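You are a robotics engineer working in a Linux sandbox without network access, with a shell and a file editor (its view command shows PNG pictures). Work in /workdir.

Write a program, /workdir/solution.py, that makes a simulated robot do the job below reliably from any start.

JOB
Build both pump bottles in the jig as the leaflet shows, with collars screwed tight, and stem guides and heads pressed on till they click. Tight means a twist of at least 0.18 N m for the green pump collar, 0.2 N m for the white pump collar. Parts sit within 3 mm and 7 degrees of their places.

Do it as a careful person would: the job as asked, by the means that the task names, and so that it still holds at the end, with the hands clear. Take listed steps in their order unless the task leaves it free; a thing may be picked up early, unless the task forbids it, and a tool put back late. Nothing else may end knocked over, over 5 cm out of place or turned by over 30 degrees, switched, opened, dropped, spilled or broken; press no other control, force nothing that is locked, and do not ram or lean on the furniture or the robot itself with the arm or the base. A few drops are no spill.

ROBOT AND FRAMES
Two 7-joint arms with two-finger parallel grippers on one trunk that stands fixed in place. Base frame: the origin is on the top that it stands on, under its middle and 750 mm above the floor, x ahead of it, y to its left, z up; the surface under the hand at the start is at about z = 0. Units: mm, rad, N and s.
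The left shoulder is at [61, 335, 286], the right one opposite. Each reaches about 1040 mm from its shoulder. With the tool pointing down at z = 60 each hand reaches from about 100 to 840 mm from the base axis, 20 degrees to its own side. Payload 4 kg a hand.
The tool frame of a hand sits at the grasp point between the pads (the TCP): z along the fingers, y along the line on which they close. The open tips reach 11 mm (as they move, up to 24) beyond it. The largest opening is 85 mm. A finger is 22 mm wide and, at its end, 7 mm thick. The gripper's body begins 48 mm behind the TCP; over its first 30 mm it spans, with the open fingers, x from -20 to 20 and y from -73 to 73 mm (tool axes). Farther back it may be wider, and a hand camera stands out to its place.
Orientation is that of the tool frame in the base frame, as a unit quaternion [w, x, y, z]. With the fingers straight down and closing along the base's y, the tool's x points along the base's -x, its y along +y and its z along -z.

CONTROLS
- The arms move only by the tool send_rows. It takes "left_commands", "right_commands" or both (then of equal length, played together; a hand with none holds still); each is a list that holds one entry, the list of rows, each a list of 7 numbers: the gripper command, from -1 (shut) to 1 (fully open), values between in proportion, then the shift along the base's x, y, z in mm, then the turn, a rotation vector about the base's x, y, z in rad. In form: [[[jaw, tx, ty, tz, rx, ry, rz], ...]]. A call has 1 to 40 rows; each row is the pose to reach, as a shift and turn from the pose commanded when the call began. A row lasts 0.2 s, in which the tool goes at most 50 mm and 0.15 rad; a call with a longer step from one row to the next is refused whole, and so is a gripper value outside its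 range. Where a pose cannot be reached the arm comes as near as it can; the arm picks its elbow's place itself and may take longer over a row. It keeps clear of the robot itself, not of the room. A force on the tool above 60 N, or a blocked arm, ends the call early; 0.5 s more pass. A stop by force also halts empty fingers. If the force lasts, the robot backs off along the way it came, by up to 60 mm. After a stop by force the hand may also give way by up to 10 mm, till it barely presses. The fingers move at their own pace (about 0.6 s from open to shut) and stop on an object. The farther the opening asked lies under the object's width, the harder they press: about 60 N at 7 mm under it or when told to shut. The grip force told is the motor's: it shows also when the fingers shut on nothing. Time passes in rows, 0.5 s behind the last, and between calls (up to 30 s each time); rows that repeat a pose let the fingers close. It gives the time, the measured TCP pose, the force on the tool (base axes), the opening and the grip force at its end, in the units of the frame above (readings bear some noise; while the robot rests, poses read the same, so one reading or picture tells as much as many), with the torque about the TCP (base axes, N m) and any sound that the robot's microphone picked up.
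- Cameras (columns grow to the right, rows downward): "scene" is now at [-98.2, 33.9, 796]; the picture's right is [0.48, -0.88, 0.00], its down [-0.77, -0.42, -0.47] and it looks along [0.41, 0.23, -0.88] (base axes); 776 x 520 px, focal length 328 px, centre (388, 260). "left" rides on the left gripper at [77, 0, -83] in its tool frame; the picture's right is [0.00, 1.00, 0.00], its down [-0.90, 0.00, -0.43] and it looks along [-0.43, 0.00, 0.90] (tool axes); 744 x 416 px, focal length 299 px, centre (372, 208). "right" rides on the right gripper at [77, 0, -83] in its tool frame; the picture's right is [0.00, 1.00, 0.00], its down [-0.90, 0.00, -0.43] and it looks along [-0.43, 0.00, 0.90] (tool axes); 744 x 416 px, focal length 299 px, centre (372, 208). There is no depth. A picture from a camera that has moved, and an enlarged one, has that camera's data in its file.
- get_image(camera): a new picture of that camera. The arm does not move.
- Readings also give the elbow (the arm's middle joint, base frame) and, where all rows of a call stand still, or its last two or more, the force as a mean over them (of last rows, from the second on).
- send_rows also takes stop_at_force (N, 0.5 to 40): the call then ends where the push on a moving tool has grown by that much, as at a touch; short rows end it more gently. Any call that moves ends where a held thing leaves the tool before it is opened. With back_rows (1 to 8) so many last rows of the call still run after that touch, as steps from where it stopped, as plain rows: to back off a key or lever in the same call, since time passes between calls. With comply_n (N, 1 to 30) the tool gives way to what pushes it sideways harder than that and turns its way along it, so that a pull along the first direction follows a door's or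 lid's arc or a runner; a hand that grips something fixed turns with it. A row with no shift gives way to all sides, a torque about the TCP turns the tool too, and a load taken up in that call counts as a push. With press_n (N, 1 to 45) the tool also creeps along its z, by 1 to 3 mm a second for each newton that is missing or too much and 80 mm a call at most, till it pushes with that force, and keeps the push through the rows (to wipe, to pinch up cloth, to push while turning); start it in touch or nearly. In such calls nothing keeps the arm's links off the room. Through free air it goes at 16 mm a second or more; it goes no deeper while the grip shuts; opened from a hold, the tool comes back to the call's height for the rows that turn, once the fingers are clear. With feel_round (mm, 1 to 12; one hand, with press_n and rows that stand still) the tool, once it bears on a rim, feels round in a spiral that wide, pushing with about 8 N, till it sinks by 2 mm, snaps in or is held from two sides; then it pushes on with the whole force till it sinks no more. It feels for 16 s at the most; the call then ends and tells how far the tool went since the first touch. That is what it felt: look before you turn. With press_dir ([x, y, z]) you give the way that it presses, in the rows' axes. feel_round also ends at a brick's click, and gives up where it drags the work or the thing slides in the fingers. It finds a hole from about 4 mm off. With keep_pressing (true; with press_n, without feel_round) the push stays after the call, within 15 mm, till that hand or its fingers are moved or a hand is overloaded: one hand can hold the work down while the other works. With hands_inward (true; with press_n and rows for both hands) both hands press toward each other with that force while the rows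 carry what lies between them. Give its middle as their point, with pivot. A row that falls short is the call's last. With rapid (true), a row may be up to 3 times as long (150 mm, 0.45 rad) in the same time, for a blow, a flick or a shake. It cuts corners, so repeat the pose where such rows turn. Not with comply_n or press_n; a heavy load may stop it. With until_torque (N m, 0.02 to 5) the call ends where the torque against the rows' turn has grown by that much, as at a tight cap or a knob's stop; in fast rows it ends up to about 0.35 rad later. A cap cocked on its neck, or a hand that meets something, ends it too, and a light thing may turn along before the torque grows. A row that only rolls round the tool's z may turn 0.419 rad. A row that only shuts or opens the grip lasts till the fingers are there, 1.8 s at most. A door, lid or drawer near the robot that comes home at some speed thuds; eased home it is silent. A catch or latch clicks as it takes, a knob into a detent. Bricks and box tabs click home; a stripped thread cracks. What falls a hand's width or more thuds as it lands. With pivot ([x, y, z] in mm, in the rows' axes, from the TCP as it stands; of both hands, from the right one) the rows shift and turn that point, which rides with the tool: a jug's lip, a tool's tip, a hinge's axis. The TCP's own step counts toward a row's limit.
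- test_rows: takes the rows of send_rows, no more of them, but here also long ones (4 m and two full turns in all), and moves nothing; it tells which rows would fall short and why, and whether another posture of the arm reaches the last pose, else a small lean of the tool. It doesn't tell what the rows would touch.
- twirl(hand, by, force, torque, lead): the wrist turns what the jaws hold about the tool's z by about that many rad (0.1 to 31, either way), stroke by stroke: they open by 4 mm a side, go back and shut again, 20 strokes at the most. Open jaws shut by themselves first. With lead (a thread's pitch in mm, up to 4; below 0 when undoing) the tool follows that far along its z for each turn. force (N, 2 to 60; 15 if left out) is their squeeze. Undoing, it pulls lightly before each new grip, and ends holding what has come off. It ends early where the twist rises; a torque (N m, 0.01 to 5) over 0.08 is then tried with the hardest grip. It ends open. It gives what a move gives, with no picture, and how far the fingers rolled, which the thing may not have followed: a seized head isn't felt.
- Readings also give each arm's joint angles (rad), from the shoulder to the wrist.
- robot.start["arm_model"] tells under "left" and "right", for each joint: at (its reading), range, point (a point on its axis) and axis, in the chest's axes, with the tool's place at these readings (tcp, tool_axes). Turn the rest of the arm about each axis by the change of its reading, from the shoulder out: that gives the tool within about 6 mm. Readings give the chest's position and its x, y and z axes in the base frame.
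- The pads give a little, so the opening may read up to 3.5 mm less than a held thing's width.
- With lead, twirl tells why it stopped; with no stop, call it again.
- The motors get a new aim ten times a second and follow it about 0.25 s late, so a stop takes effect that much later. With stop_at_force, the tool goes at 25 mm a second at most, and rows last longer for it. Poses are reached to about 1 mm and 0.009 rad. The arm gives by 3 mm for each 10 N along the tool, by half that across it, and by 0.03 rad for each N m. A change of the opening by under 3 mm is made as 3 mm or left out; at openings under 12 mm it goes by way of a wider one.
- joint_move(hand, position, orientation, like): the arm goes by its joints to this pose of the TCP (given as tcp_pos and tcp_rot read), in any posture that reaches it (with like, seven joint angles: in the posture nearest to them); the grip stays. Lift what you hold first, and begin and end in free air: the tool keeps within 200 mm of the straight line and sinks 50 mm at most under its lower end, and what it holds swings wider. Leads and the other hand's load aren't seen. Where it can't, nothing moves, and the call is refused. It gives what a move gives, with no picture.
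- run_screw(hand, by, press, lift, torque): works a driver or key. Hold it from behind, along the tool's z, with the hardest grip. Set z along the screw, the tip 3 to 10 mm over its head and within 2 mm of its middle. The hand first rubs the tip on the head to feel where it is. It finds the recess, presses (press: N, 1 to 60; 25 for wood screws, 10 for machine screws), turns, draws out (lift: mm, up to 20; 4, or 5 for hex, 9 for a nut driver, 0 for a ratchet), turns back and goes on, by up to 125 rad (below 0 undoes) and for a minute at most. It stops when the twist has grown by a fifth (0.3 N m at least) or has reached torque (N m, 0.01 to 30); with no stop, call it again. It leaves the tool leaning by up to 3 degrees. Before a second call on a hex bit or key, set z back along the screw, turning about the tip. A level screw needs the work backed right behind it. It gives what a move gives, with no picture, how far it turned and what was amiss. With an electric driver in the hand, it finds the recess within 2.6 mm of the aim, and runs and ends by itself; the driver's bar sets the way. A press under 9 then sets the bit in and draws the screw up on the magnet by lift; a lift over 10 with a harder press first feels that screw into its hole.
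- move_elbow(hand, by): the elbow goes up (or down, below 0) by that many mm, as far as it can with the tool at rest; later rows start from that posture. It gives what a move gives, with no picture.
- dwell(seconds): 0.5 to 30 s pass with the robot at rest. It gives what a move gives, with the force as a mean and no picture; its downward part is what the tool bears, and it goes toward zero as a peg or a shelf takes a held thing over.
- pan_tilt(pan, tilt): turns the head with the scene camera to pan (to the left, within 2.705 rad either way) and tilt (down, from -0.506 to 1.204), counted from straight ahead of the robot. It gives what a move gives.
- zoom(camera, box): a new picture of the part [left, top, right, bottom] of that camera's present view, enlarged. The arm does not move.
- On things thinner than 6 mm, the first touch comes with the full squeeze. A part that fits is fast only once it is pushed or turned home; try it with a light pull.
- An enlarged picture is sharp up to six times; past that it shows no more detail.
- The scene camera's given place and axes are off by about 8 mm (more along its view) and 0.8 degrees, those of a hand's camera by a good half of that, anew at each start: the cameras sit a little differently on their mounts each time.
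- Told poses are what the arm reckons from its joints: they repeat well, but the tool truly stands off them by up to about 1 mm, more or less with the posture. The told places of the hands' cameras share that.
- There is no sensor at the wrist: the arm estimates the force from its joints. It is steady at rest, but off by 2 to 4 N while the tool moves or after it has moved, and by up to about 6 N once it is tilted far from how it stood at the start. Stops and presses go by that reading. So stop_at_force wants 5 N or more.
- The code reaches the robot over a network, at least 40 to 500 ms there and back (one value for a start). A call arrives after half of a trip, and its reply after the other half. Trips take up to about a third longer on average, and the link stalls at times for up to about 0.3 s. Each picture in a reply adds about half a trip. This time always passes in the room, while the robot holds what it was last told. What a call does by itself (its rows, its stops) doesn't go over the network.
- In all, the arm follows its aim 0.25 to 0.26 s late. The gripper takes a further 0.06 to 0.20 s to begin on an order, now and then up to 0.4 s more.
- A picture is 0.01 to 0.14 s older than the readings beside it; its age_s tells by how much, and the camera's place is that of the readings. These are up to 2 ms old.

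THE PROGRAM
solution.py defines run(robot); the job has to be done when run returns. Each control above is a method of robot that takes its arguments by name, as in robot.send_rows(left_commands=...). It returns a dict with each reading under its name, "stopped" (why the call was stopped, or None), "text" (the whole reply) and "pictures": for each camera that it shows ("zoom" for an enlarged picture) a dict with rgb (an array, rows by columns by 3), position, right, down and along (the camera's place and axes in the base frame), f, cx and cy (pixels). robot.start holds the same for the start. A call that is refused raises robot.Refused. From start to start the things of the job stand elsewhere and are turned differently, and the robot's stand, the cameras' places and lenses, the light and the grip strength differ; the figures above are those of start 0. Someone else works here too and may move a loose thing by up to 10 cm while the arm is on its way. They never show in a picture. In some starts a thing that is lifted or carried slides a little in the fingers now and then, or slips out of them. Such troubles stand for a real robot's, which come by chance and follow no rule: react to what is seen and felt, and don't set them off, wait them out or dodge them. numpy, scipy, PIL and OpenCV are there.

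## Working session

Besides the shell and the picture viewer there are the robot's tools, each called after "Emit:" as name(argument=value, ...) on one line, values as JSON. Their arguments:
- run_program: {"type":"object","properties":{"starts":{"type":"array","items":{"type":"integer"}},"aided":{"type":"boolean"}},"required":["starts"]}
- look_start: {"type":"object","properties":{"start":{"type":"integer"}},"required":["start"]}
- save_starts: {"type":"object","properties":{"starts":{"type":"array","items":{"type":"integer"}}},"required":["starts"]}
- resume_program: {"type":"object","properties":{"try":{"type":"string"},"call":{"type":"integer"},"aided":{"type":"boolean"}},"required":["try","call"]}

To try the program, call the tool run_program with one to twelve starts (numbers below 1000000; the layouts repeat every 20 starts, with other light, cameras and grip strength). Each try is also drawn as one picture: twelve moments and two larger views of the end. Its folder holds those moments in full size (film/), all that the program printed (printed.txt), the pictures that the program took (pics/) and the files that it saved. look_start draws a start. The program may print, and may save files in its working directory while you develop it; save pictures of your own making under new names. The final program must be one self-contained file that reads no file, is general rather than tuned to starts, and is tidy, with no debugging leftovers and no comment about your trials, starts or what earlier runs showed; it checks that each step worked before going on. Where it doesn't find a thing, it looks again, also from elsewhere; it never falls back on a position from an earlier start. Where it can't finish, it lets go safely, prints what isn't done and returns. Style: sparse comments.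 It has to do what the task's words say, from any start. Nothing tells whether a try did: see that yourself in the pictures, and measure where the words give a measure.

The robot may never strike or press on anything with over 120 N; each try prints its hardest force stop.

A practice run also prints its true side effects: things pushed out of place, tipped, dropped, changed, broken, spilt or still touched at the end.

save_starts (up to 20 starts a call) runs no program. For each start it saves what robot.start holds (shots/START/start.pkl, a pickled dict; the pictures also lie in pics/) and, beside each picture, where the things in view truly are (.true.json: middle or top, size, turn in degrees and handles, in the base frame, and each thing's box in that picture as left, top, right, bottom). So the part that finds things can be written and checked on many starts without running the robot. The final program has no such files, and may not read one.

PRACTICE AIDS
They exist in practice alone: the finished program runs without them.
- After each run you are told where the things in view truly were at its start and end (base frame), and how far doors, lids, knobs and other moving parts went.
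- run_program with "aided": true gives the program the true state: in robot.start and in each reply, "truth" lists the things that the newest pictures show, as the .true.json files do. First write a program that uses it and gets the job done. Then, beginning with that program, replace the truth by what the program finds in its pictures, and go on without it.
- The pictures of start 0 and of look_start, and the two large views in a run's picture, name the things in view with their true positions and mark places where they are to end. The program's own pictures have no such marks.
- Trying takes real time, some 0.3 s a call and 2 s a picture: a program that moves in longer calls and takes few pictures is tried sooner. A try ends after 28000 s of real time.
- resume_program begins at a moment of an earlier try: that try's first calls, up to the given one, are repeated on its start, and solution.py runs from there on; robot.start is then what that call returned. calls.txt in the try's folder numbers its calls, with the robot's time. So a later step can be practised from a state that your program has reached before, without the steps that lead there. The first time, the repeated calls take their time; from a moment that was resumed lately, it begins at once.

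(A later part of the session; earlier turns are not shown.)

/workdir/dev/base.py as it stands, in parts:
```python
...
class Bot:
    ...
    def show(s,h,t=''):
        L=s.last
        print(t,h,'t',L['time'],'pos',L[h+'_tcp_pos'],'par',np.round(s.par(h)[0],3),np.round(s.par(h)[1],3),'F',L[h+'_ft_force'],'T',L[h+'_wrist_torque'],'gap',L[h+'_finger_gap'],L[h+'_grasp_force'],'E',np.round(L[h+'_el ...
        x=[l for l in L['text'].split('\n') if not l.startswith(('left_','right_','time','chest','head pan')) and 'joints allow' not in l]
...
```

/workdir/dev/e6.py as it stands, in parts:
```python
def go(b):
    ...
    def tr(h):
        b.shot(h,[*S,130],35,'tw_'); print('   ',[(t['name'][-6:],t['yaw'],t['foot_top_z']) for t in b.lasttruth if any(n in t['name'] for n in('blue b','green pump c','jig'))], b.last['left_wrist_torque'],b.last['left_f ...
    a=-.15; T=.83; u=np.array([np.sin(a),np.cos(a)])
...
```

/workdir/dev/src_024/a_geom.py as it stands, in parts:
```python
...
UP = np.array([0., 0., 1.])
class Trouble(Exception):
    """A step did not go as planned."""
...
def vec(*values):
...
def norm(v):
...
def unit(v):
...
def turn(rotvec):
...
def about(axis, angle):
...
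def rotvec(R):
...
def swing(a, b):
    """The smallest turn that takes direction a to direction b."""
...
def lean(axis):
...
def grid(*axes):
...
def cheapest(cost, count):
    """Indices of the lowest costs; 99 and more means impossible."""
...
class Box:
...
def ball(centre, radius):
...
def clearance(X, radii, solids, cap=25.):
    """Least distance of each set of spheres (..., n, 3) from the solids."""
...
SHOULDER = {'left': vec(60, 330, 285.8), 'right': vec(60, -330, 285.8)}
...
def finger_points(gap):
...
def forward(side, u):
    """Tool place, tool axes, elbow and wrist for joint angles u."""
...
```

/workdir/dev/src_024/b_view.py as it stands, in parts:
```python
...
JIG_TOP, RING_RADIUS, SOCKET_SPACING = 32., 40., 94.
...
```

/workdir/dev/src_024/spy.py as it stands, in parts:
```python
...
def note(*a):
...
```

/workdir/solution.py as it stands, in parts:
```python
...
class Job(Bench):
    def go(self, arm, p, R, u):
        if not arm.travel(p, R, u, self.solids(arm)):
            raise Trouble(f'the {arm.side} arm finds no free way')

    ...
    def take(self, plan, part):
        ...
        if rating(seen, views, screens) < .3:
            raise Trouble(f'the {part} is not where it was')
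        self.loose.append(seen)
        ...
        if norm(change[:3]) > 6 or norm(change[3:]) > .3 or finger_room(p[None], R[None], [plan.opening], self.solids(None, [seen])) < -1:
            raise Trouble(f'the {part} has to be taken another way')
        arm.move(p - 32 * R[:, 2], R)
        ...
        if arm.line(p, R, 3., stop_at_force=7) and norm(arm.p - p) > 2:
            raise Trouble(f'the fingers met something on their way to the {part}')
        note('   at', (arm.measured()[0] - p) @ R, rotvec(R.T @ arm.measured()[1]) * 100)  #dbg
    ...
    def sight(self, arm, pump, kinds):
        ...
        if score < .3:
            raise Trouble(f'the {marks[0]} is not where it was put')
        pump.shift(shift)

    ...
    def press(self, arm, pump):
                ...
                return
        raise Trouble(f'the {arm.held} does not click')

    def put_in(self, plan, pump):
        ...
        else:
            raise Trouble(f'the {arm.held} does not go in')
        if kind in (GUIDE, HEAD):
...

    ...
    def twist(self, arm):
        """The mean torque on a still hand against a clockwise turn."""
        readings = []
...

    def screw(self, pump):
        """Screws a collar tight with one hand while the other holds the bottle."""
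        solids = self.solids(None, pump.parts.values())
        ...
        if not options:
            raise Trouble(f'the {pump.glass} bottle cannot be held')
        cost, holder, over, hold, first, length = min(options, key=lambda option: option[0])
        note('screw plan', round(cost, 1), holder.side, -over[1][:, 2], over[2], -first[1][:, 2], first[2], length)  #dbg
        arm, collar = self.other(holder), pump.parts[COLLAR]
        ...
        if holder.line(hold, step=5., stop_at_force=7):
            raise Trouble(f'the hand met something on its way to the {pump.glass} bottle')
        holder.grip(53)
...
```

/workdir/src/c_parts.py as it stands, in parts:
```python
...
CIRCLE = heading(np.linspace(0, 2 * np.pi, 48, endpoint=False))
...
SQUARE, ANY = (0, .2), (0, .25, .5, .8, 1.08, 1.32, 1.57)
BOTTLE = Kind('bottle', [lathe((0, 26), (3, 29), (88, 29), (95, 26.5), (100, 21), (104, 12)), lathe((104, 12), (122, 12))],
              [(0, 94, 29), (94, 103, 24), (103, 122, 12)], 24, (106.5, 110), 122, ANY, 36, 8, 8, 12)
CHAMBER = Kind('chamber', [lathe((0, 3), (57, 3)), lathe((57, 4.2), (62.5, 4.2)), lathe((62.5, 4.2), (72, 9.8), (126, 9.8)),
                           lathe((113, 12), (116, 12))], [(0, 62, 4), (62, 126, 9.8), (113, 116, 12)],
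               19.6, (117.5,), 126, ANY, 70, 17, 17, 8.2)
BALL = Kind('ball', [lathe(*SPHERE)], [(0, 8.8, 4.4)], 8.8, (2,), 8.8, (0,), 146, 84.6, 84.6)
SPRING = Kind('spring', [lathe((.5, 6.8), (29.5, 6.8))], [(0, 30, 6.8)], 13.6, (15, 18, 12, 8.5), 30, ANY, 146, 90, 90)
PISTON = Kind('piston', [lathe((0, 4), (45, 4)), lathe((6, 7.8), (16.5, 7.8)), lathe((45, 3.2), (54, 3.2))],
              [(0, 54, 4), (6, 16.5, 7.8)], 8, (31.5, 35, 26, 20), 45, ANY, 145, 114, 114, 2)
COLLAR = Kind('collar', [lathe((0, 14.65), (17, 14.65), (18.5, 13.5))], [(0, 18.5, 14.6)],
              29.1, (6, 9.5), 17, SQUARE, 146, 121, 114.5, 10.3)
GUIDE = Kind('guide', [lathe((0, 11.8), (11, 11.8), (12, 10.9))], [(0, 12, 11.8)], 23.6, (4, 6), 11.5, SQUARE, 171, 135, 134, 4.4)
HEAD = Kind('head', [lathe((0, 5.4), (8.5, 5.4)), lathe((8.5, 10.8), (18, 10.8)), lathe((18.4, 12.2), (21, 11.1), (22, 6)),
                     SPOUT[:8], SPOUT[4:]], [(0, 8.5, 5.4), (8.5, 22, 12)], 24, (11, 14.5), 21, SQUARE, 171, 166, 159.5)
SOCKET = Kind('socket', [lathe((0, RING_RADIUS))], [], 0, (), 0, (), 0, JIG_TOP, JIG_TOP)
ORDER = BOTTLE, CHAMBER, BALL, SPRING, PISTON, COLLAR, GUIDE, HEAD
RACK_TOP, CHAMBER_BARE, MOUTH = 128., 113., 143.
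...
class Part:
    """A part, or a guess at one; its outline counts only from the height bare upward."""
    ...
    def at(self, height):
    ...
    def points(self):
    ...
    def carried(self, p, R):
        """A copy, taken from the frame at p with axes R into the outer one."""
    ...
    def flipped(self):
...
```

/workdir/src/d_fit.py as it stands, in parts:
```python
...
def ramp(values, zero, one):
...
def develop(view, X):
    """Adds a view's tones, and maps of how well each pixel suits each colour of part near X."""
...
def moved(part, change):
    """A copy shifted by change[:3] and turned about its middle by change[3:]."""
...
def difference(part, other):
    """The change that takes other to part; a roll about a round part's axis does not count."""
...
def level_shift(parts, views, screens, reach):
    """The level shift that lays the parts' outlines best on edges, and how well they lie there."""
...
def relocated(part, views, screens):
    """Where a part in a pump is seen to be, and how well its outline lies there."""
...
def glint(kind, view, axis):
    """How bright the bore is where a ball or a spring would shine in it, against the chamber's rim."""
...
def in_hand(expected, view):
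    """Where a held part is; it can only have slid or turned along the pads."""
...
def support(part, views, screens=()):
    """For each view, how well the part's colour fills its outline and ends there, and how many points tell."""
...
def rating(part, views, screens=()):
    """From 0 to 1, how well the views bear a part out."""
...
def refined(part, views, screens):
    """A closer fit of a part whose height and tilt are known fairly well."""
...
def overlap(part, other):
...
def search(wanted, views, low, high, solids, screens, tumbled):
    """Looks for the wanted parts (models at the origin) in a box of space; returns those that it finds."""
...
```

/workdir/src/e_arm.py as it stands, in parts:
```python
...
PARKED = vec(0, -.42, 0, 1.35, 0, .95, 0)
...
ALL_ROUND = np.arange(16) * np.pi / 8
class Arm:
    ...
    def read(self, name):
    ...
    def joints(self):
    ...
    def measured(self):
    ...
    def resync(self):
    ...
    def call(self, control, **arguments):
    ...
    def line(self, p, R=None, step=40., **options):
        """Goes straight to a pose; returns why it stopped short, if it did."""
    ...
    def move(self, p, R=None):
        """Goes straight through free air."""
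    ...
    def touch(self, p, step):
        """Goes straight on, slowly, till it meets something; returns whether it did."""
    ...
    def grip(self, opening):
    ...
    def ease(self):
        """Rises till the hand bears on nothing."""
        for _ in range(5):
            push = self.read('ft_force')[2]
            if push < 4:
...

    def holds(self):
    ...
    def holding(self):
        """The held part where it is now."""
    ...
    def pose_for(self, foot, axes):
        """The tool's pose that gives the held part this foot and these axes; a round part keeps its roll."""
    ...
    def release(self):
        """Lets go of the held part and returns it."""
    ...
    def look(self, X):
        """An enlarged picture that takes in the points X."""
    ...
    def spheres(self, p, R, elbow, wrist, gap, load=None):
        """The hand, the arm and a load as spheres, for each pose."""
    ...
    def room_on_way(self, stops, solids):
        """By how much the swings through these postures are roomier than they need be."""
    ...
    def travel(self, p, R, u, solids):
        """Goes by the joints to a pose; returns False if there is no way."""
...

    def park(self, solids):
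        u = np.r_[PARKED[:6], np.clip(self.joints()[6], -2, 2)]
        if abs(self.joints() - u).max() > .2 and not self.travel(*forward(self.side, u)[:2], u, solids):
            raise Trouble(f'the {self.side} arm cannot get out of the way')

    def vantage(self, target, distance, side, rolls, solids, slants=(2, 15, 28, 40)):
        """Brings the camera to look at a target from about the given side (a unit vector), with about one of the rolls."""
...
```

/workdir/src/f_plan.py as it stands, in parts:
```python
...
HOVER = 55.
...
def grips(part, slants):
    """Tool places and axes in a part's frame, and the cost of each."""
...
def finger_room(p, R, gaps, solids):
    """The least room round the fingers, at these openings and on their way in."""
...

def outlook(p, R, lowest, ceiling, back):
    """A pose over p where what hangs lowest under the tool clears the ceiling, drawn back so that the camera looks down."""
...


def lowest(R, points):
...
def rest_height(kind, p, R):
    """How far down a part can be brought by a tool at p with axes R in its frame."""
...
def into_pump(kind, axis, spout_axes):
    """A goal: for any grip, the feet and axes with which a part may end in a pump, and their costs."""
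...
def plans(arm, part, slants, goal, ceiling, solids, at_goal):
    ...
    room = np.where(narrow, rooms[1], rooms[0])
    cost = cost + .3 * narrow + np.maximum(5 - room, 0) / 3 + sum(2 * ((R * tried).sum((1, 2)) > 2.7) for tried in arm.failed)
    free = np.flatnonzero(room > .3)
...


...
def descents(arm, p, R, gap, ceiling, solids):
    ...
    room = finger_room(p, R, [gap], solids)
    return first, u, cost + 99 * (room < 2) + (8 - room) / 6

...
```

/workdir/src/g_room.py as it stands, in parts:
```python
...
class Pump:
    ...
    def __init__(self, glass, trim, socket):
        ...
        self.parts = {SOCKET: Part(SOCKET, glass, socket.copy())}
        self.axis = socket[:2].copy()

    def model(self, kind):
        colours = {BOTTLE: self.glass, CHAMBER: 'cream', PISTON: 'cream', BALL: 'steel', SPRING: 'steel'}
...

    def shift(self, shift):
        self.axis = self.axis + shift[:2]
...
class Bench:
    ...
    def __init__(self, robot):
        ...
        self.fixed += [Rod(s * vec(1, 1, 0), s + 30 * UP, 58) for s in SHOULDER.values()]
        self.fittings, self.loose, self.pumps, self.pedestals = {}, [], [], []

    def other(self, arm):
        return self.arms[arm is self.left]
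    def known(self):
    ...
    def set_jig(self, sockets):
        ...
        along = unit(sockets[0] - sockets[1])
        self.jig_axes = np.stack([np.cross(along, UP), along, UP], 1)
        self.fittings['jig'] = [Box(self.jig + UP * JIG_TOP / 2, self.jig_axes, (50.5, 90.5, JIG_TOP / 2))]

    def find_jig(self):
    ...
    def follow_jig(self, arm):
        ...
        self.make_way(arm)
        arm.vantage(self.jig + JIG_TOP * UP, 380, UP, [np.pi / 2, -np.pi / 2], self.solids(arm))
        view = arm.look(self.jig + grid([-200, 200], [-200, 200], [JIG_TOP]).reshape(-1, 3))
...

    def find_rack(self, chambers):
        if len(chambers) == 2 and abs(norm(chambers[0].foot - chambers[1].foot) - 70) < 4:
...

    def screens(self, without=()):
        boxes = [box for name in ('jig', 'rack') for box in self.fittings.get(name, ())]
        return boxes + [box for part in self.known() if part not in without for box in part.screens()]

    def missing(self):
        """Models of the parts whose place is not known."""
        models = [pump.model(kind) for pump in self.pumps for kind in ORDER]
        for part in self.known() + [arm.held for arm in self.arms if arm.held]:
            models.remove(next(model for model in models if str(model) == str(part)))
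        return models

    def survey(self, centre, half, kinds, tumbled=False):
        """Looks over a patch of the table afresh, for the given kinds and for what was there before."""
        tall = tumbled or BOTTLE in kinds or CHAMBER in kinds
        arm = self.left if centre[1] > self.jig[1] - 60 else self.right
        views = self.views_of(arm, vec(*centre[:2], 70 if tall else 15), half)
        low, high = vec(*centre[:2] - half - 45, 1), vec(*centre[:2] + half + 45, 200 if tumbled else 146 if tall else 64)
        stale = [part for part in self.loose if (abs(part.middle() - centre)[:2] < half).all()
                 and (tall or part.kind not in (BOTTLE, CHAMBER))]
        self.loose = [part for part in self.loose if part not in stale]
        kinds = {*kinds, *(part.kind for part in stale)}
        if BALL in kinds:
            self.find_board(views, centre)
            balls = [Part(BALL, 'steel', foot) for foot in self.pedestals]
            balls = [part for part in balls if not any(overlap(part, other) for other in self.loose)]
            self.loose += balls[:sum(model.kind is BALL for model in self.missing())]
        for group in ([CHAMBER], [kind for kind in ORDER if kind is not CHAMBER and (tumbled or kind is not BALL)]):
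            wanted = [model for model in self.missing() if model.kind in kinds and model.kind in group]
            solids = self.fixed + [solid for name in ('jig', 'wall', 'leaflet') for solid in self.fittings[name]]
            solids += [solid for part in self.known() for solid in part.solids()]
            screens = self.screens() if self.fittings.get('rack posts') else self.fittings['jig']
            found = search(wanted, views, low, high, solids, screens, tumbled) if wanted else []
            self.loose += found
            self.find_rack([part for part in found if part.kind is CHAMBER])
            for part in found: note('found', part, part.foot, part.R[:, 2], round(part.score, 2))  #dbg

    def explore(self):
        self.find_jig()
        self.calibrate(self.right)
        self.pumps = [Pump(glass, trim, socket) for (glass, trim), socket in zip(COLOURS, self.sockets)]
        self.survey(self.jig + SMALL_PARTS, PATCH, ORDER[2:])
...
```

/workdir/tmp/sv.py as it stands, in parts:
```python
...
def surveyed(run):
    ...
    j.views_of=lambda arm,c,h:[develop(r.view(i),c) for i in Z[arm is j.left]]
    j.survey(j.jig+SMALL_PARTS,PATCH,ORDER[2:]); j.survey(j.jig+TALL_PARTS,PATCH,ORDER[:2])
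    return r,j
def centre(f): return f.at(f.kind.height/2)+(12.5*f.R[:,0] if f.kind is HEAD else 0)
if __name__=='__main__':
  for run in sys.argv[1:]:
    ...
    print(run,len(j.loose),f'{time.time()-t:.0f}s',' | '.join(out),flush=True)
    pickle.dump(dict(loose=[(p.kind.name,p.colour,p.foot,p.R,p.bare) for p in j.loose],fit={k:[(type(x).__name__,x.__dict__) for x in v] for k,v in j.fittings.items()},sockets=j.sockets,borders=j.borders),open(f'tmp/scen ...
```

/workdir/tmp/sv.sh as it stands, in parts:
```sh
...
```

```bash
cd /workdir; python3 - <<'E'
p='src/g_room.py'; s=open(p).read()
s=s.replace('''        self.fittings, self.loose, self.pumps, self.pedestals = {}, [], [], []
''','''        self.fittings, self.loose, self.pumps, self.pedestals = {}, [], [], []
        self.last_seen, self.fallen = {}, set()
''')
s=s.replace('''        self.jig_axes = np.stack([np.cross(along, UP), along, UP], 1)
''','''        self.jig_axes = np.stack([np.cross(along, UP), along, UP], 1)
        self.spout_axes = self.jig_axes @ about(2, np.pi / 2)
''')
s=s.replace('''    def shift(self, shift):''','''    def fitted(self, kind, axes):
        """The part as it looks when it has just been put in."""
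        foot = vec(*self.axis, kind.rest if kind is COLLAR else kind.seat)
        return Part(kind, self.model(kind).colour, foot, axes, {CHAMBER: CHAMBER_BARE, PISTON: 32.}.get(kind, 0.))

    def shift(self, shift):''')
a=s.index("    def find_rack("); b=s.index("    def screens(")
s=s[:a]+'''    def find_rack(self):
        chambers = [part for part in self.loose if part.kind is CHAMBER and lean(part.R[:, 2]) < .2]
        if len(chambers) == 2 and abs(norm(chambers[0].foot - chambers[1].foot) - 70) < 4:
            along = unit((chambers[0].foot - chambers[1].foot) * vec(1, 1, 0))
            middle = (chambers[0].foot + chambers[1].foot) / 2 * vec(1, 1, 0)
            axes = np.stack([np.cross(along, UP), along, UP], 1)
            self.fittings['rack'] = [Box(middle + (RACK_TOP - 3) * UP, axes, (30, 70, 3))]
            self.fittings['rack posts'] = [Box(middle + axes @ vec(0, y, 62), axes, (28, 6, 62)) for y in (-62, 62)]

'''+s[b:]
a=s.index("    def screens(")
s=s[:a]+'''    def screens(self, without=()):
        boxes = self.fittings['jig'] + (self.fittings['rack'] if 'rack posts' in self.fittings else [])
        return boxes + [box for part in self.known() if part not in without for box in part.screens()]

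    def missing(self, *kinds):
        """Models of the parts of these kinds whose place is not known."""
        models = [pump.model(kind) for pump in self.pumps for kind in ORDER]
        for part in self.known() + [arm.held for arm in self.arms if arm.held]:
            models.remove(next(model for model in models if str(model) == str(part)))
        return [model for model in models if model.kind in kinds]

    def forget(self, part):
        self.loose = [other for other in self.loose if norm(other.middle() - part.middle()) > 5]

    def survey(self, centre, kinds, tumbled=False):
        """Looks over a patch of the table for the missing parts of some kinds, and for those that have left it."""
        tall = tumbled or BOTTLE in kinds or CHAMBER in kinds
        arm = self.left if centre[1] > self.jig[1] - 60 else self.right
        views = self.views_of(arm, vec(*centre[:2], 70 if tall else 15), PATCH)
        for part in self.loose:
            screens = self.screens([part])
            if (abs(part.middle() - centre)[:2] < PATCH).all() and (support(part, views, screens)[1] > 15).sum() > 2:
                if rating(refined(part, views, screens), views, screens) < .3:
                    note('gone', part, part.foot)  #dbg
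                    self.forget(part)
                    kinds = [*kinds, part.kind]
        if self.missing(BALL) and BALL in kinds:
            self.find_board(views, centre)
            self.find_balls(views)
        low, high = vec(*centre[:2] - PATCH - 45, 1), vec(*centre[:2] + PATCH + 45, 200 if tumbled else 146 if tall else 64)
        for group in ([CHAMBER], [kind for kind in ORDER if kind not in (CHAMBER, BALL)]):
            solids = self.fixed + [solid for name in ('jig', 'wall', 'leaflet') for solid in self.fittings[name]]
            solids += [solid for part in self.known() for solid in part.solids()]
            found = search(self.missing(*set(group) & set(kinds)), views, low, high, solids, self.screens(), tumbled)
            self.loose += found
            self.find_rack()
            for part in found: note('found', part, part.foot, part.R[:, 2], round(part.score, 2))  #dbg

    def find_balls(self, views):
        screens = self.screens()
        balls = [refined(Part(BALL, 'steel', foot), views, screens) for foot in self.pedestals]
        for part in sorted(balls, key=lambda part: -rating(part, views, screens)):
            note('ball', part.foot, rating(part, views, screens))  #dbg
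            if self.missing(BALL) and not any(overlap(part, other) for other in self.loose):
                self.loose.append(part)

    def hunt(self, kind, patches=6):
        """Looks for the missing parts of a kind, where one was last seen and then farther round."""
        usual = self.jig + (TALL_PARTS if kind in (BOTTLE, CHAMBER) else SMALL_PARTS)
        centres = [self.last_seen.get(kind, usual), usual, self.jig + vec(30, 0, 0)]
        centres += [usual + shift for shift in (vec(-130, 0, 0), vec(130, 0, 0), (usual - self.jig) * vec(0, .6, 0))]
        for k, centre in enumerate(centres[:patches]):
            if self.missing(kind):
                try:
                    self.survey(centre, [kind], k > 0 or kind in self.fallen)
                except Trouble as trouble:
                    print(trouble)

    def free_spots(self, near):
        """A few bare places on the table with room round them and away from the pumps, and their costs."""
        X = self.jig + grid(np.arange(-80, 201, 20), np.arange(-340, 100, 20), [0]).reshape(-1, 3)
        room = clearance(X[:, None] + 3 * UP, 0, self.solids()[1:], 70.)
        apart = np.min([norm(X[:, :2] - pump.axis) for pump in self.pumps], 0)
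        cost = (70 - room) / 10 + np.maximum(150 - apart, 0) / 20 + norm((X - near)[:, :2]) / 150 + 99 * (room < 35)
        chosen = []
        for i in cheapest(cost, 200)[0]:
            if len(chosen) < 4 and all(norm(X[i] - X[k]) > 70 for k in chosen):
                chosen.append(i)
        return X[chosen], cost[chosen]

    def explore(self):
        self.find_jig()
        self.calibrate(self.right)
        self.pumps = [Pump(glass, trim, socket) for (glass, trim), socket in zip(COLOURS, self.sockets)]
        self.survey(self.jig + SMALL_PARTS, ORDER[2:])
        self.calibrate(self.left)
        self.survey(self.jig + TALL_PARTS, ORDER[:2])
        for kind in ORDER:
            self.hunt(kind, 2)
'''
s=s.replace("arm.vantage(self.jig + JIG_TOP * UP, 380, UP, [np.pi / 2, -np.pi / 2], self.solids(arm))","arm.vantage(self.jig + JIG_TOP * UP, 380, UP, ALL_ROUND[::4], self.solids(arm))")
open(p,'w').write(s)
E
cat > src/h_job.py <<'E'
# ---------------------------------------------------------------- moving parts about

LANDMARKS = {BOTTLE: [SOCKET], CHAMBER: [BOTTLE], BALL: [CHAMBER], SPRING: [CHAMBER], PISTON: [CHAMBER],
             COLLAR: [CHAMBER, PISTON], GUIDE: [PISTON, COLLAR], HEAD: [PISTON, GUIDE]}
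OFFSETS = grid(*[np.arange(-15, 16) * .2] * 2, [0]).reshape(-1, 3)
PUSHES = 10, 17, 24, 31, 38, 45, 45
ATTEMPTS = 7


class Hopeless(Exception):
    """The job cannot be finished."""


class Handler(Bench):

    def go(self, arm, p, R, u):
        if not arm.travel(p, R, u, self.solids(arm)):
            raise Trouble(f'the {arm.side} arm finds no free way')

    def study(self, arm, parts, margin):
        X = np.concatenate([part.points() for part in parts])
        return develop(arm.look(np.concatenate([X + margin * way for way in CIRCLE[::12]])), parts[0].middle())

    def carrier(self):
        return next((arm for arm in self.arms if arm.held), None)

    def rise(self, arm):
        """Goes straight up till the fingers and what they hold are above everything."""
        low = arm.holding().lowest() if arm.held else arm.p[2] + lowest(arm.R, finger_points(arm.gap))
        if low < self.ceiling() - 1:
            arm.line(arm.p + (self.ceiling() - low) * UP, step=30.)

    def options(self, part, slants, goal, near=()):
        """The ways to take a part and bring it to a goal; either end of a lying spring may come first."""
        ways = [part] + [part.flipped()] * bool(part.kind is SPRING and lean(part.R[:, 2]) > 1)
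        solids = self.solids(None, [part]), self.solids(None, [part, *near])
        for arm in self.arms:
            for way in ways:
                for plan in plans(arm, way, slants, goal, self.ceiling(), *solids):
                    plan.cost += .6 * (not self.other(arm).parked())
                    yield plan

    def ways_in(self, part, pump):
        """Plans that bring a part straight into a pump; one that is pressed or screwed on has to be gripped square."""
        if part.kind.slants is SQUARE and lean(part.R[:, 2]) > .1:
            return []
        return list(self.options(part, part.kind.slants, into_pump(part.kind, pump.axis, self.spout_axes), pump.parts.values()))

    def ways_aside(self, part):
        return list(self.options(part, ANY, onto_table(part.kind, *self.free_spots(part.foot))))

    def take(self, options):
        """Picks a part up by the cheapest of the plans; returns the arm."""
        plan = min(options, key=lambda plan: plan.cost)
        arm, part, kind = plan.arm, plan.part, plan.part.kind
        self.make_way(arm)
        arm.failed.append(plan.start[1])
        arm.grip(plan.opening)
        self.go(arm, *plan.start)
        views = [self.study(arm, [part], 20)]
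        p, R = part.foot + part.R @ plan.grip[0], part.R @ plan.grip[1]
        arm.move(p - HOVER * R[:, 2], R)
        views.append(self.study(arm, [part], 12))
        self.forget(part)
        self.last_seen[kind], screens = part.middle(), self.screens()
        seen = refined(part, views, screens)
        note('take', part, arm.side, 'cost %.1f slant %.2f' % (plan.cost, lean(-plan.grip[1][:, 2])), plan.opening, seen.foot, difference(seen, part), round(rating(seen, views, screens), 2))  #dbg
        if rating(seen, views, screens) < .42:
            arm.failed.pop()
            raise Trouble(f'the {part} is not where it was')
        self.loose.append(seen)
        p, R = seen.foot + seen.R @ plan.grip[0], seen.R @ plan.grip[1]
        if finger_room(p[None], R[None], [plan.opening], self.solids(None, [seen])) < -1:
            raise Trouble(f'the {part} has to be taken another way')
        arm.move(p - 32 * R[:, 2], R)
        if arm.touch(p, 3.) and norm(arm.p - p) > 2:
            raise Trouble(f'the fingers met something on their way to the {part}')
        arm.grip(0)
        self.forget(seen)
        self.fallen.add(kind)
        p, R = arm.measured()
        held = seen.carried(-R.T @ p, R.T)
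        squared = rotvec(swing(held.R[:, 2], unit(held.R[:, 2] * vec(1, 0, 1))))
        arm.held = moved(held, np.r_[0, -held.at(kind.levels[0])[1], 0, squared])
        note('   gap', arm.gap, arm.read('grasp_force'), held.middle())  #dbg
        arm.holding()
        arm.line(arm.p + 25 * UP, step=6.)
        self.rise(arm)
        arm.holding()
        return arm

    def bring(self, arm, goal, near=()):
        """Carries the held part to where the camera overlooks a goal; returns how it is to be put there."""
        way = placing(arm, arm.held.kind, arm.hold(), goal, self.ceiling(), self.solids(None, near), arm.joints())
        if not way:
            raise Trouble(f'the {arm.held} cannot be put down with this grip')
        self.make_way(arm)
        self.go(arm, *way.start)
        return way

    def examine(self, arm, marks):
        """A picture of the marks and the held part, whose place in the hand it measures."""
        view = self.study(arm, marks + [arm.holding()], 7)
        p, R = view.hand
        arm.held = in_hand(arm.held.carried(p, R), view).carried(-R.T @ p, R.T)
        return view

    def set_down(self, arm):
        """Puts the held part on a free spot of the table."""
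        way = self.bring(arm, onto_table(arm.held.kind, *self.free_spots(arm.p)))
        self.examine(arm, [])
        p, R = arm.pose_for(way.foot, way.axes)
        arm.move(vec(*p[:2], arm.p[2]), R)
        arm.move(p + 30 * UP)
        arm.touch(p - 4 * UP, 2.)
        note('   set down', arm.held, arm.holding().foot, way.foot)  #dbg
        if arm.holding().lowest() > 8:
            self.fittings.setdefault('unknown', []).append(ball(arm.holding().middle() - 20 * UP, 20))
            raise Trouble(f'something lies under the {arm.held}')
        part = arm.release()
        part.foot[2] -= part.lowest()
        self.loose.append(part)
        self.rise(arm)

    def recover(self):
        """Gets both hands into free air, and notes where a part was lost."""
        for arm in sorted(self.arms, key=lambda arm: -arm.p[2]):
            arm.call('dwell', seconds=.5)
            arm.resync()
            if arm.held and not arm.holds():
                self.last_seen[arm.held.kind], arm.held = arm.p, None
            if not arm.held and arm.read('grasp_force') > 4:
                arm.ease()
                arm.grip(min(arm.gap + 14, 85))
            self.rise(arm)

    def persist(self, step, *arguments, attempts=ATTEMPTS):
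        """Repeats a step till it works, getting the hands clear in between; returns whether it did."""
        for arm in self.arms:
            arm.failed = []
        for _ in range(attempts):
            try:
                step(*arguments)
                return True
            except (Trouble, self.robot.Refused) as trouble:
                print(trouble)
                note('TROUBLE')  #dbg
                self.recover()
        return False


# ---------------------------------------------------------------- the job

class Job(Handler):

    def sight(self, arm, pump, kinds):
        """Measures where the pump's axis is."""
        marks, screens = [pump.parts[kind] for kind in kinds], self.screens(pump.parts.values())
        view = self.examine(arm, marks) if arm.held else self.study(arm, marks, 7)
        shift, score = level_shift(marks, [view], screens + (arm.holding().screens() if arm.held else []), 5)
        note('   sight', shift, round(score, 2), pump.axis + shift[:2])  #dbg
        if score < .5:
            self.jig_doubted = True
            raise Trouble(f'the {marks[0]} is not where it was')
        pump.shift(shift)

    def feel_in(self, arm, pump, axes, pecks):
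        """Lowers the held part into the pump; where it lands on an edge, it tries the likeliest other places."""
        kind, axis = arm.held.kind, vec(*pump.axis, 0)
        rest = rest_height(kind, *arm.hold())
        likely, errors, height = (1 + norm(OFFSETS) ** 2) ** -2, [np.zeros(3)], kind.entry
        arm.move(*arm.pose_for(axis + (self.ceiling() - 10) * UP, axes))
        for _ in range(pecks):
            aim = OFFSETS[likely.argmax()] - np.mean(errors, 0)
            arm.move(*arm.pose_for(axis + aim + height * UP, axes))
            arm.touch(arm.p + (rest - 2.5 * (rest == kind.rest) - height) * UP, 1.2)
            part = arm.holding()
            landed, height = (part.middle() - axis) * vec(1, 1, 0), min(part.foot[2] + 3, kind.entry + 3)
            note('   felt', aim[:2], landed[:2], round(part.foot[2], 1), arm.read('ft_force'))  #dbg
            if part.foot[2] < rest + 2.5 and (kind not in (GUIDE, HEAD) or self.press(arm)):
                return True
            likely = likely * (1 - .9 * np.exp(-2 * norm(OFFSETS - landed) ** 2))
            errors.append(landed - aim)
        return False

    def press(self, arm):
        """Presses the held part on, harder and harder, till it clicks; returns False for a head that has missed its stem."""
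        start = aim = arm.read('tcp_pos')
        outward, last = unit((aim - SHOULDER[arm.side]) * vec(1, 1, 0)), 4

        def push(force):
            nonlocal last
            back = (aim - arm.read('tcp_pos')) * vec(1, 1, 0) - .06 * (force - last) * outward
            rows, last = np.outer(np.minimum(np.arange(1, 9) / 4, 1), np.r_[back, 0, 0, 0]), force
            text = arm.rows(rows, press_n=force, press_dir=[0, 0, -1], keep_pressing=True)['text']
            note('   press', force, arm.read('tcp_pos') - start, round(arm.holding().foot[2], 1), arm.read('ft_force'))  #dbg
            return 'snap' in text or 'click' in text
        for force in PUSHES:
            clicked = push(force)
            missed = arm.held.kind is HEAD and force > 15 and start[2] - arm.read('tcp_pos')[2] < 1 and not clicked
            if clicked or missed:
                break
        aim = arm.read('tcp_pos')
        for force in [last / 2] * (last > 20) + [3]:
            clicked |= push(force)
        if not (clicked or missed):
            raise Trouble(f'the {arm.held} does not click')
        return clicked

    def put_in(self, arm, pump):
        kind = arm.held.kind
        way = self.bring(arm, into_pump(kind, pump.axis, self.spout_axes), pump.parts.values())
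        for _ in range(3):
            self.sight(arm, pump, LANDMARKS[kind])
            if self.feel_in(arm, pump, way.axes, 8):
                break
            self.rise(arm)
            arm.move(*way.start[:2])
        else:
            raise Trouble(f'the {arm.held} does not go in')
        arm.release()
        self.last_seen[kind], part = vec(*pump.axis, 0), pump.fitted(kind, self.spout_axes)
        if kind is HEAD:
            pump.parts[HEAD] = part
            self.aim_spout(arm, pump, way)
        elif kind in (BALL, SPRING):
            self.accept(pump, part, self.look_down(arm, pump, kind))
        else:
            seen, score = self.look_over(arm, pump, part, way)
            upright = abs(seen.foot[2] - part.foot[2]) < 4.5 and lean(seen.R[:, 2]) < .1
            self.accept(pump, part, 1 if kind is GUIDE else ramp(score, .6, .78) * (1 if upright else .5))
        self.fallen.discard(kind)

    def look_over(self, arm, pump, part, way):
        """Looks from two places at a part that was just let go; returns how it is seen, and how plainly."""
        arm.move(arm.p + (max(self.ceiling(), part.at(part.kind.height)[2] + 18) + 30 - arm.p[2]) * UP)
        views = [self.study(arm, [part], 8)]
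        arm.move(way.start[0] + max(arm.p[2] - way.start[0][2], 0) * UP, way.start[1])
        views.append(self.study(arm, [part], 8))
        seen, score = relocated(part, views, self.screens(pump.parts.values()))
        note('   check', part, difference(seen, part), round(score, 2))  #dbg
        return seen, score

    def look_down(self, arm, pump, kind):
        """Looks down the chamber; returns from 0 to 1 how surely it holds the ball or the spring."""
        self.rise(arm)
        chamber = pump.parts[CHAMBER]
        view = None
        try:
            arm.vantage(vec(*pump.axis, MOUTH), 190, UP, ALL_ROUND, self.solids(arm), [0])
        except Trouble:
            arm = self.other(arm)
            self.make_way(arm)
            arm.vantage(vec(*pump.axis, MOUTH), 190, UP, ALL_ROUND, self.solids(arm), [0])
        view = self.study(arm, [chamber], 8)
        shine = glint(kind, view, pump.axis + level_shift([chamber], [view], (), 3)[0][:2])
        note('   bore', kind.name, round(shine, 2))  #dbg
        return ramp(shine, .2, .3) if kind is BALL else ramp(shine, .12, .2)

    def accept(self, pump, part, sure):
        """Counts a part as put in, unless it is plainly absent or turns up beside its place."""
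        if sure < 1:
            missing = len(self.missing(part.kind))
            self.hunt(part.kind, 1)
            self.forget(part)
            if not sure or len(self.missing(part.kind)) < missing:
                raise Trouble(f'the {part} has not stayed in its place')
        pump.parts[part.kind] = part

    def aim_spout(self, arm, pump, way):
        """Turns a head that has clicked on till its spout points along the jig."""
        head, p, R = pump.parts[HEAD], arm.p, arm.R
        for _ in range(3):
            seen, score = self.look_over(arm, pump, head, way)
            error = difference(seen, head)[5]
            if abs(error) < .05 or score < .55:
                return
            arm.move(vec(*p[:2], arm.p[2]), about(2, error) @ R)
            arm.touch(p, 3.)
            arm.grip(HEAD.width - 4)
            arm.line(arm.p, R)
            arm.grip(HEAD.width + 10)

    def fetch(self, kind, pump):
        """Picks up a suitable part, setting it down first where it cannot be gripped as it lies; returns the arm."""
        self.hunt(kind)
        for _ in range(3):
            parts = [part for part in self.loose if str(part) == str(pump.model(kind))]
            options = [plan for part in parts for plan in self.ways_in(part, pump)]
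            if options:
                return self.take(options)
            options = [plan for part in parts for plan in self.ways_aside(part)]
            if not options:
                break
            self.set_down(self.take(options))
        raise Hopeless(f"the {pump.model(kind)} cannot be {'gripped' if parts else 'found'}")

    def install(self, kind, pump):
        if kind in pump.parts:
            return
        arm = self.carrier()
        if self.jig_doubted:
            self.jig_doubted = False
            self.follow_jig(self.other(arm) if arm else self.left)
        if arm and (self.regrip or arm.held.kind is not kind):
            self.set_down(arm)
            arm = None
        self.regrip = bool(arm)
        self.put_in(arm or self.fetch(kind, pump), pump)

    def crowded(self, part):
        """Whether a part would be hard to take once the pumps beside it have been built up to its step."""
        step, later = ORDER.index(part.kind), copy.copy(self)
        later.loose = [other for other in self.loose if ORDER.index(other.kind) >= step]
        later.pumps = [Pump(pump.glass, pump.trim, socket) for pump, socket in zip(self.pumps, self.sockets)]
        for pump in later.pumps:
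            pump.parts.update({kind: pump.fitted(kind, self.spout_axes) for kind in ORDER[:step + 1]})
        own = [pump for pump in later.pumps if str(pump.model(part.kind)) == str(part)][-1]
        del own.parts[part.kind]
        return not any(plan.cost < 7 for plan in later.ways_in(part, own))

    def tidy(self):
        """Moves parts that lie too near the jig to open ground."""
        if self.carrier():
            self.set_down(self.carrier())
        for part in self.loose:
            if part.kind in ORDER[3:] and norm(self.sockets - part.middle()).min() < 130 and self.crowded(part):
                options = self.ways_aside(part)
                if options:
                    self.set_down(self.take(options))

    def twist(self, arm):
        """The mean torque on a still hand against a clockwise turn."""
        readings = []
        for _ in range(3):
            arm.call('dwell', seconds=.5)
            readings.append(arm.read('wrist_torque')[2])
        return np.mean(readings)

    def screw(self, pump):
        """Screws a collar tight with one hand while the other holds the bottle."""
        if self.jig_doubted:
            self.jig_doubted = False
            self.follow_jig(self.left)
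        solids = self.solids(None, pump.parts.values())
        options = [option for arm in self.arms for option in screwings(arm, self.other(arm), pump.axis, self.ceiling(), solids)]
        if not options:
            raise Hopeless(f'the {pump.glass} bottle cannot be held')
        cost, holder, over, hold, first, length = min(options, key=lambda option: option[0])
        note('screw plan', round(cost, 1), holder.side, -over[1][:, 2], over[2], -first[1][:, 2], first[2], round(length, 2))  #dbg
        arm, collar = self.other(holder), pump.parts[COLLAR]
        self.make_way(holder)
        holder.failed.append(over[1])
        holder.grip(85)
        self.go(holder, *over)
        if holder.touch(hold, 5.):
            raise Trouble(f'the hand met something on its way to the {pump.glass} bottle')
        holder.grip(52)
        note('   hold', holder.gap, holder.read('grasp_force'), holder.read('ft_force'))  #dbg
        arm.grip(COLLAR_GAP)
        self.go(arm, *first)
        self.sight(arm, pump, [PISTON, COLLAR])
        arm.move(vec(*wrench_place(pump.axis, 0, first[1])[:2], arm.p[2]))
        self.wind(arm, pump, first[1], length)
        arm.move(*first[:2])
        holder.grip(85)
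        self.make_way(holder)
        holder.move(over[0])
        pump.tight = True

    def wind(self, arm, pump, start, length):
        """Turns the collar stroke by stroke till the hand feels it tight."""
        rolls = np.linspace(0, length, int(length / .13) + 2)
        R, collar, squeeze = about(2, -rolls) @ start, pump.parts[COLLAR], 4.
        for _ in range(int(20 / length) + 4):
            path = wrench_place(pump.axis, collar.foot[2], R) - np.outer(rolls, PITCH / (2 * np.pi) * UP)
            arm.line(path[0], R[0], 8.)
            if pump.twist > .3:
                return
            arm.grip(COLLAR.width - squeeze)
            if abs(arm.gap - COLLAR.width) > 3.5:
                raise Trouble(f'the {collar} is not between the fingers')
            before = arm.measured()[1]
            reply = arm.rows(np.c_[path - path[0], -np.outer(rolls, UP)][1:], press_n=7, press_dir=[0, 0, -1], until_torque=.3)
            rolled = -rotvec(arm.measured()[1] @ before.T)[2]
            pump.turned += rolled
            collar.foot[2] = max(COLLAR.rest - pump.turned * PITCH / (2 * np.pi), COLLAR.seat)
            note('   stroke', round(rolled, 2), round(pump.turned, 2), arm.read('tcp_pos') - path[0], arm.gap, arm.read('grasp_force'), arm.read('ft_force'), bool(reply['stopped']))  #dbg
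            trying = pump.turned > (7 if reply['stopped'] else 12)
            if trying:
                arm.rows(np.outer(np.arange(1, 6) / 5, [0, 0, 0, 0, 0, -.15]))
                twist = self.twist(arm)
            arm.ease()
            arm.grip(COLLAR_GAP)
            if trying:
                pump.twist = twist - self.twist(arm)
                note('   twist', round(pump.twist, 2))  #dbg
                squeeze = min(squeeze + .7 * (pump.turned > 9.5), 7)
        raise Trouble(f'the {collar} does not come tight')

    def build(self):
        self.jig_doubted = False
        if not self.persist(self.explore, attempts=3):
            raise Hopeless('the work cannot be made out')
        self.persist(self.tidy, attempts=3)
        for kind in ORDER:
            for pump in self.pumps:
                self.regrip = False
                if not self.persist(self.install, kind, pump):
                    raise Hopeless(f'the {pump.model(kind)} will not go into the {pump.glass} pump')
                if kind is COLLAR and not self.persist(self.screw, pump, attempts=4):
                    raise Hopeless(f'the {pump.trim} collar cannot be screwed tight')

    def withdraw(self):
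        """Puts down what is still held and takes both hands away."""
        arm = self.carrier()
        if arm:
            self.set_down(arm)
        for arm in self.arms:
            arm.park(self.solids(arm))


def run(robot):
    job = Job(robot)
    try:
        job.build()
        print('Both pumps are built.')
    except Hopeless as reason:
        print(f'Stopped: {reason}.')
        for pump in job.pumps:
            undone = [kind.name for kind in ORDER if kind not in pump.parts] + ['tightening the collar'] * (not pump.tight)
            print(f"Not done on the {pump.glass} bottle: {', '.join(undone) or 'nothing'}.")
        job.recover()
    job.persist(job.withdraw, attempts=3)
E
python3 - <<'E'
p='/workdir/src/g_room.py'; s=open(p).read()
s=s.replace("        self.axis = socket[:2].copy()\n","        self.axis = socket[:2].copy()\n        self.turned, self.twist, self.tight = 0., 0., False\n")
open(p,'w').write(s)
p='/workdir/src/e_arm.py'; s=open(p).read()
s=s.replace('''    def park(self, solids):
        u = np.r_[PARKED[:6], np.clip(self.joints()[6], -2, 2)]
        if abs(self.joints() - u).max() > .2 and not self.travel(''','''    def parked(self):
        return abs(self.joints() - PARKED)[:6].max() < .2

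    def park(self, solids):
        u = np.r_[PARKED[:6], np.clip(self.joints()[6], -2, 2)]
        if not self.parked() and not self.travel(''')
open(p,'w').write(s)
p='/workdir/src/f_plan.py'; s=open(p).read()
s=s.replace("    return first, u, cost + 99 * (room < 2) + (8 - room) / 6","    return first, u, cost + 99 * (room < 2) + (8 - room) / 6 + tried_before(arm, R)")
s=s.replace(" + sum(2 * ((R * tried).sum((1, 2)) > 2.7) for tried in arm.failed)"," + tried_before(arm, R)")
s=s.replace('''def outlook(''','''def tried_before(arm, R):
    """The cost of tool axes like those with which the arm has just failed."""
    return sum(2 * ((R * tried).sum((1, 2)) > 2.7) for tried in arm.failed)


def outlook(''')
open(p,'w').write(s)
p='/workdir/src/h_job.py'; s=open(p).read()
s=s.replace("        view = None\n","")
open(p,'w').write(s)
E
cat > tmp/dry.py <<'E'
from tmp.rp import *
import tmp.rp as m
from tmp.sim import Dry
def cached(s):
    c=pickle.load(open(f'tmp/scene{s}.pkl','rb')); j=Job(Dry(s%20)); j.set_jig(c['sockets']); j.borders=c['borders']
    def mk(t,d):
        o=object.__new__(getattr(m,t)); o.__dict__.update(d); return o
    j.fittings={k:[mk(*x) for x in v] for k,v in c['fit'].items()}; j.fence()
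    j.loose=[Part(KINDS[k],*a) for k,*a in c['loose']]
    j.pumps=[Pump(g,t,k) for (g,t),k in zip(COLOURS,j.sockets)]
    return j
class DJ(Job):
    def take(j,options):
        plan=min(options,key=lambda p:p.cost); a=plan.arm; j.make_way(a); j.go(a,*plan.start); j.forget(plan.part)
        a.held=plan.part.carried(np.zeros(3),np.eye(3)); a.held.foot,a.held.R=-plan.grip[1].T@plan.grip[0],plan.grip[1].T
        j.o.append(f"{plan.part.kind.name[:2]}{a.side[0].upper()} {plan.cost:.1f} s{lean(-plan.grip[1][:,2]):.1f}"+('n' if plan.opening<plan.part.kind.width+10 else '')); return a
    def set_down(j,a):
        w=j.bring(a,onto_table(a.held.kind,*j.free_spots(a.p))); j.loose.append(Part(a.held.kind,a.held.colour,w.foot,w.axes)); a.held=None; j.o[-1]+=f' ASIDE{w.foot[:2].round()}'
    def put_in(j,a,pump):
        k=a.held.kind; j.bring(a,into_pump(k,pump.axis,j.spout_axes),pump.parts.values()); a.held=None; pump.parts[k]=pump.fitted(k,j.spout_axes)
        if k in (BALL,SPRING):
            try: a.vantage(vec(*pump.axis,MOUTH),190,UP,ALL_ROUND,j.solids(a),[0])
            except Trouble: j.o[-1]+=' NOBORE'
if __name__=='__main__':
  for s in map(int,sys.argv[1:]):
    m.note=lambda *a:None
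    j=cached(s); j.__class__=DJ; j.o=[]; t=time.time()
    try:
        j.tidy(); j.o.append('tidied %d'%(time.time()-t))
        for kind in ORDER:
            for pump in j.pumps: j.put_in(j.fetch(kind,pump),pump)
    except (Trouble,Hopeless) as e: j.o.append('!!'+str(e))
    print(s,' | '.join(j.o),round(time.time()-t),flush=True)
E
cat > tmp/dr.sh <<'E'
export OMP_NUM_THREADS=1 OPENBLAS_NUM_THREADS=1
python3 -m tmp.dry 100 121 143 105 106 9 > tmp/o1.txt 2>&1 & python3 -m tmp.dry 128 150 111 132 117 15 > tmp/o2.txt 2>&1; wait; cat tmp/o1.txt tmp/o2.txt | sed 's/np.float64//g; s/array//g; s/ s0.0//g'
E
sed -i 's/j.survey(j.jig+SMALL_PARTS,PATCH,ORDER\[2:\]); j.survey(j.jig+TALL_PARTS,PATCH,ORDER\[:2\])/j.survey(j.jig+SMALL_PARTS,ORDER[2:]); j.survey(j.jig+TALL_PARTS,ORDER[:2])/' tmp/sv.py
bash tmp/sv.sh | cut -c1-150; bash tmp/dr.sh
```

```text
023_start100 16 25s 
023_start121 16 24s blue bottle 1.2,0.2 1/0 0.55 | spring 0.5,-0.7 0/0 0.60 | green collar 0.6,0.6 16/15 0.88
023_start143 16 22s 
023_start105 16 22s blue bottle 1.2,-0.5 10/12 0.72
023_start106 16 24s 
023_start128 16 26s piston 0.3,-2.0 0/0 0.77
024_start9 16 24s 
023_start150 16 25s blue bottle 1.6,0.2 1/0 0.54 | spring 2.7,-0.2 90/90 0.72 | white collar 0.8,1.6 12/14 0.68 | white guide 1.2,0.2 13/21 0.69
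023_start111 16 24s white collar 0.7,1.4 18/18 0.79 | white guide 0.5,1.2 20/24 0.82
023_start132 16 22s blue bottle 0.5,0.0 0/0 0.54 | white head 1.2,2.0 9/0 0.80
023_start117 16 22s 
024_start15 16 23s white guide 0.4,0.3 19/22 0.83
024_start19 16 24s 
100 tidied 5 | boR 2.4 s0.3 | boR 2.0 s0.8 | !!the right arm finds no free way 9
121 tidied 0 | boL 1.2 | boL 0.4 | chL 1.1 | chL 0.9 | baL 2.1 | baR 2.6 | spR 0.6 | spR 4.9 s1.6 | piR 0.2 | piR 0.2 | coR 1.4 s0.3 ASIDE[237. -90.] | coR 1.1 s0.2 | coR 0.2 | guR 1.5 s0.2 | guR 0.9 | heL 1.7 | heL 1.3 35
143 tidied 2 | boL 1.6 s0.3 | boL 1.0 s0.2 | chL 1.8 s0.3 | chL 1.9 | baR 3.3 | baR 2.1 | spR 0.9 s0.3 | spL 5.6 s1.1 | piR 1.4 s0.3 | piR 0.3 | coL 1.6 s0.2 | coL 0.9 s0.2 | guR 2.2 s0.2 | guR 1.0 | heL 2.0 | heL 1.3 36
105 tidied 5 | boR 2.4 s0.8 | boR 1.3 s0.5 | !!the right arm finds no free way 9
106 tidied 3 | boR 2.0 s0.5 | boL 1.0 | chL 1.0 | chL 0.9 | baL 2.3 | baR 2.7 | spR 0.2 | spR 4.5 s1.3 | piR 0.2 | piL 3.9 s1.1 | coL 1.5 s0.3 ASIDE[378. -90.] | coL 0.5 | coL 0.2 | guL 1.1 | guL 1.0 | heL 0.7 | heL 0.5 36
9 guR 4.3 s0.3 ASIDE[218. -70.] | tidied 5 | boR 1.3 s0.5 | boL 1.2 | chL 1.1 | chL 1.0 | baL 2.0 | baR 2.6 | spR 0.1 | spR 0.2 | piR 0.1 | piR 0.3 | coR 0.3 | coR 0.2 | guR 1.6 s0.2 | guR 1.0 | heR 2.5 | heR 0.3 43
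128 coR 1.8 ASIDE[438. 210.] | tidied 7 | boR 1.2 s0.5 | boL 1.4 s0.3 | chL 1.1 | chL 1.0 | baL 2.0 | baR 2.6 | spR 0.2 | spR 6.8 s1.6 | piR 0.2 | piR 4.4 s1.1 | coR 0.3 | coR 1.5 s0.3 ASIDE[218. -90.] | coR 1.0 s0.2 | guR 1.1 | guR 1.0 | heR 0.6 | heR 0.6 39
150 tidied 6 | boL 1.1 | boL 0.5 | chL 1.1 | chL 1.0 | baL 2.7 | baR 2.6 | spR 0.8 s0.3 | spL 4.3 s1.1 | piL 0.3 | !!the piston cannot be gripped 30
111 guR 2.5 ASIDE[438. 230.] | coR 2.5 s0.2 ASIDE[218. -70.] | tidied 2 | boR 1.4 s0.5 | boL 1.0 | chL 1.1 | chL 0.9 | baL 2.0 | baR 2.6 | spR 0.2 | spR 3.4 s1.3 | piR 0.2 | piR 0.2 | coR 1.8 | coR 0.9 s0.2 | guR 2.2 s0.5 ASIDE[338. -90.] | guR 1.2 | guR 1.4 s0.2 | heR 0.5 | heR 0.3 39
132 tidied 7 | boR 2.4 s0.5 | !!the left arm finds no free way 11
117 coR 2.2 ASIDE[438. 210.] | tidied 1 | boR 1.2 s0.5 | boL 1.0 | chL 1.1 | chL 0.9 | baL 2.4 | baR 2.6 | spR 0.2 | spR 0.2 | piR 0.2 | piR 0.2 | coR 0.4 | coR 0.2 | guR 1.0 | guR 0.9 | heR 0.5 | heR 0.3 41
15 tidied 4 | boL 1.6 s0.3 | boL 0.8 | chL 1.1 | chL 0.9 | baL 2.0 | baR 2.6 | spR 0.2 | spR 0.4 | piR 0.2 | piR 0.3 | coR 2.0 | coR 0.7 | guR 1.0 | guR 1.8 s0.3 ASIDE[437. 209.] | guR 0.9 | heR 1.5 | heR 1.7 s0.2 43
```

```bash
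cd /workdir; cat > tmp/t4.py <<'E'
from tmp.dry import *
import traceback
m.note=lambda *a:None
for s in (100,105,132):
    j=cached(s); j.__class__=DJ; j.o=[]
    go=j.go
    def go2(arm,p,R,u):
        try: go(arm,p,R,u)
        except Trouble:
            print(s,j.o,arm.side,'held',arm.held,p,R[:,2],u,'from',arm.joints(),'other',j.other(arm).joints())
            P,RR,e,w=forward(arm.side,u[None]); X,r=arm.spheres(P,RR,e,w,arm.gap,arm.held)
            for name,g in list(j.fittings.items())+[('fixed',j.fixed),('other',j.other(arm).solids())]+[(str(p),p.solids()) for p in j.known()]:
                c=clearance(X[0][:,None],r[:,None],g)
                if c.min()<10: print('   ',name,c.min().round(),c.argmin(),len(c))
            print('   ',[round(arm.room_on_way([arm.joints(),*w,u],j.solids(arm))) for w in ([],[np.r_[PARKED[:6],0]])])
            raise
    j.go=go2
    try:
        for kind in ORDER[:2]:
            for pump in j.pumps: j.put_in(j.fetch(kind,pump),pump)
    except Trouble: pass
j=cached(150); print(j.sockets)
for p in j.loose:
    if norm(p.foot[:2]-j.jig[:2])<200: print(p,p.foot,p.R[:,2])
p=[p for p in j.loose if p.kind is PISTON and lean(p.R[:,2])>1][0]
gp,gR,c=grips(p,ANY); P,R=p.foot+gp@p.R.T,p.R@gR; print(len(c),np.sort(finger_room(P,R,[21,8],j.solids(None,[p])))[-10:],np.sort(finger_room(P,R,[15,8],j.solids(None,[p])))[-10:])
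print(j.crowded(p),len(j.ways_aside(p)),len(j.ways_in(p,j.pumps[1])))
E
python3 -m tmp.t4; grep -A20 "^10 " tmp/all.txt | grep piston
```

```text
100 ['boR 2.4 s0.3', 'boR 2.0 s0.8'] right held brown bottle [218.95 161.76 288.05] [-0.51  0.51 -0.7 ] [ 0.81  0.46  0.    1.63  0.88  1.19 -1.95] from [ 1.09  0.87  0.    1.24  1.    0.81 -1.65] other [ 0.   -0.42  0.    1.35  0.    0.95 -2.  ]
    [-20, -37]
105 ['boR 2.4 s0.8', 'boR 1.3 s0.5'] right held brown bottle [266.07  64.34 290.04] [-0.34  0.34 -0.88] [ 0.75  0.33  0.    1.64  0.53  1.24 -1.8 ] from [ 1.06  0.75  0.    1.27  0.55  0.92 -1.34] other [ 0.   -0.42  0.    1.35  0.    0.95 -2.  ]
    [-18, -31]
132 ['boR 2.4 s0.5'] left held None [340.3  466.71 190.65] [-0.24  0.07 -0.97] [ 0.31  0.31 -0.    1.94  0.16  1.11 -2.65] from [ 0.   -0.42  0.    1.35  0.    0.95 -2.  ] other [ 0.   -0.42  0.    1.35  0.    0.95 -0.85]
    [-25, -33]
[[278.17 346.96  32.  ]
 [278.05 252.96  32.  ]]
ball [252.71 135.57  13.1 ] [-0. -0.  1.]
piston [370.56 167.36   6.01] [-0. -0.  1.]
piston [297.57 191.8   10.26] [-0.95 -0.28 -0.14]
spring [404.98 202.25   6.81] [-0. -1. -0.]
blue bottle [353.97 443.87   6.2 ] [-0.    0.01  1.  ]
706 [-3.   -3.   -2.97 -2.97 -2.69 -2.69 -2.21 -2.21 -2.18 -2.18] [-2.21 -2.21 -2.08 -2.08 -1.6  -1.6  -1.53 -1.53 -0.85 -0.85]
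True 0 0
   pump piston [271, 184, 6] 109.0 97
   pump piston [370, 167, 33] -31.0 0
```

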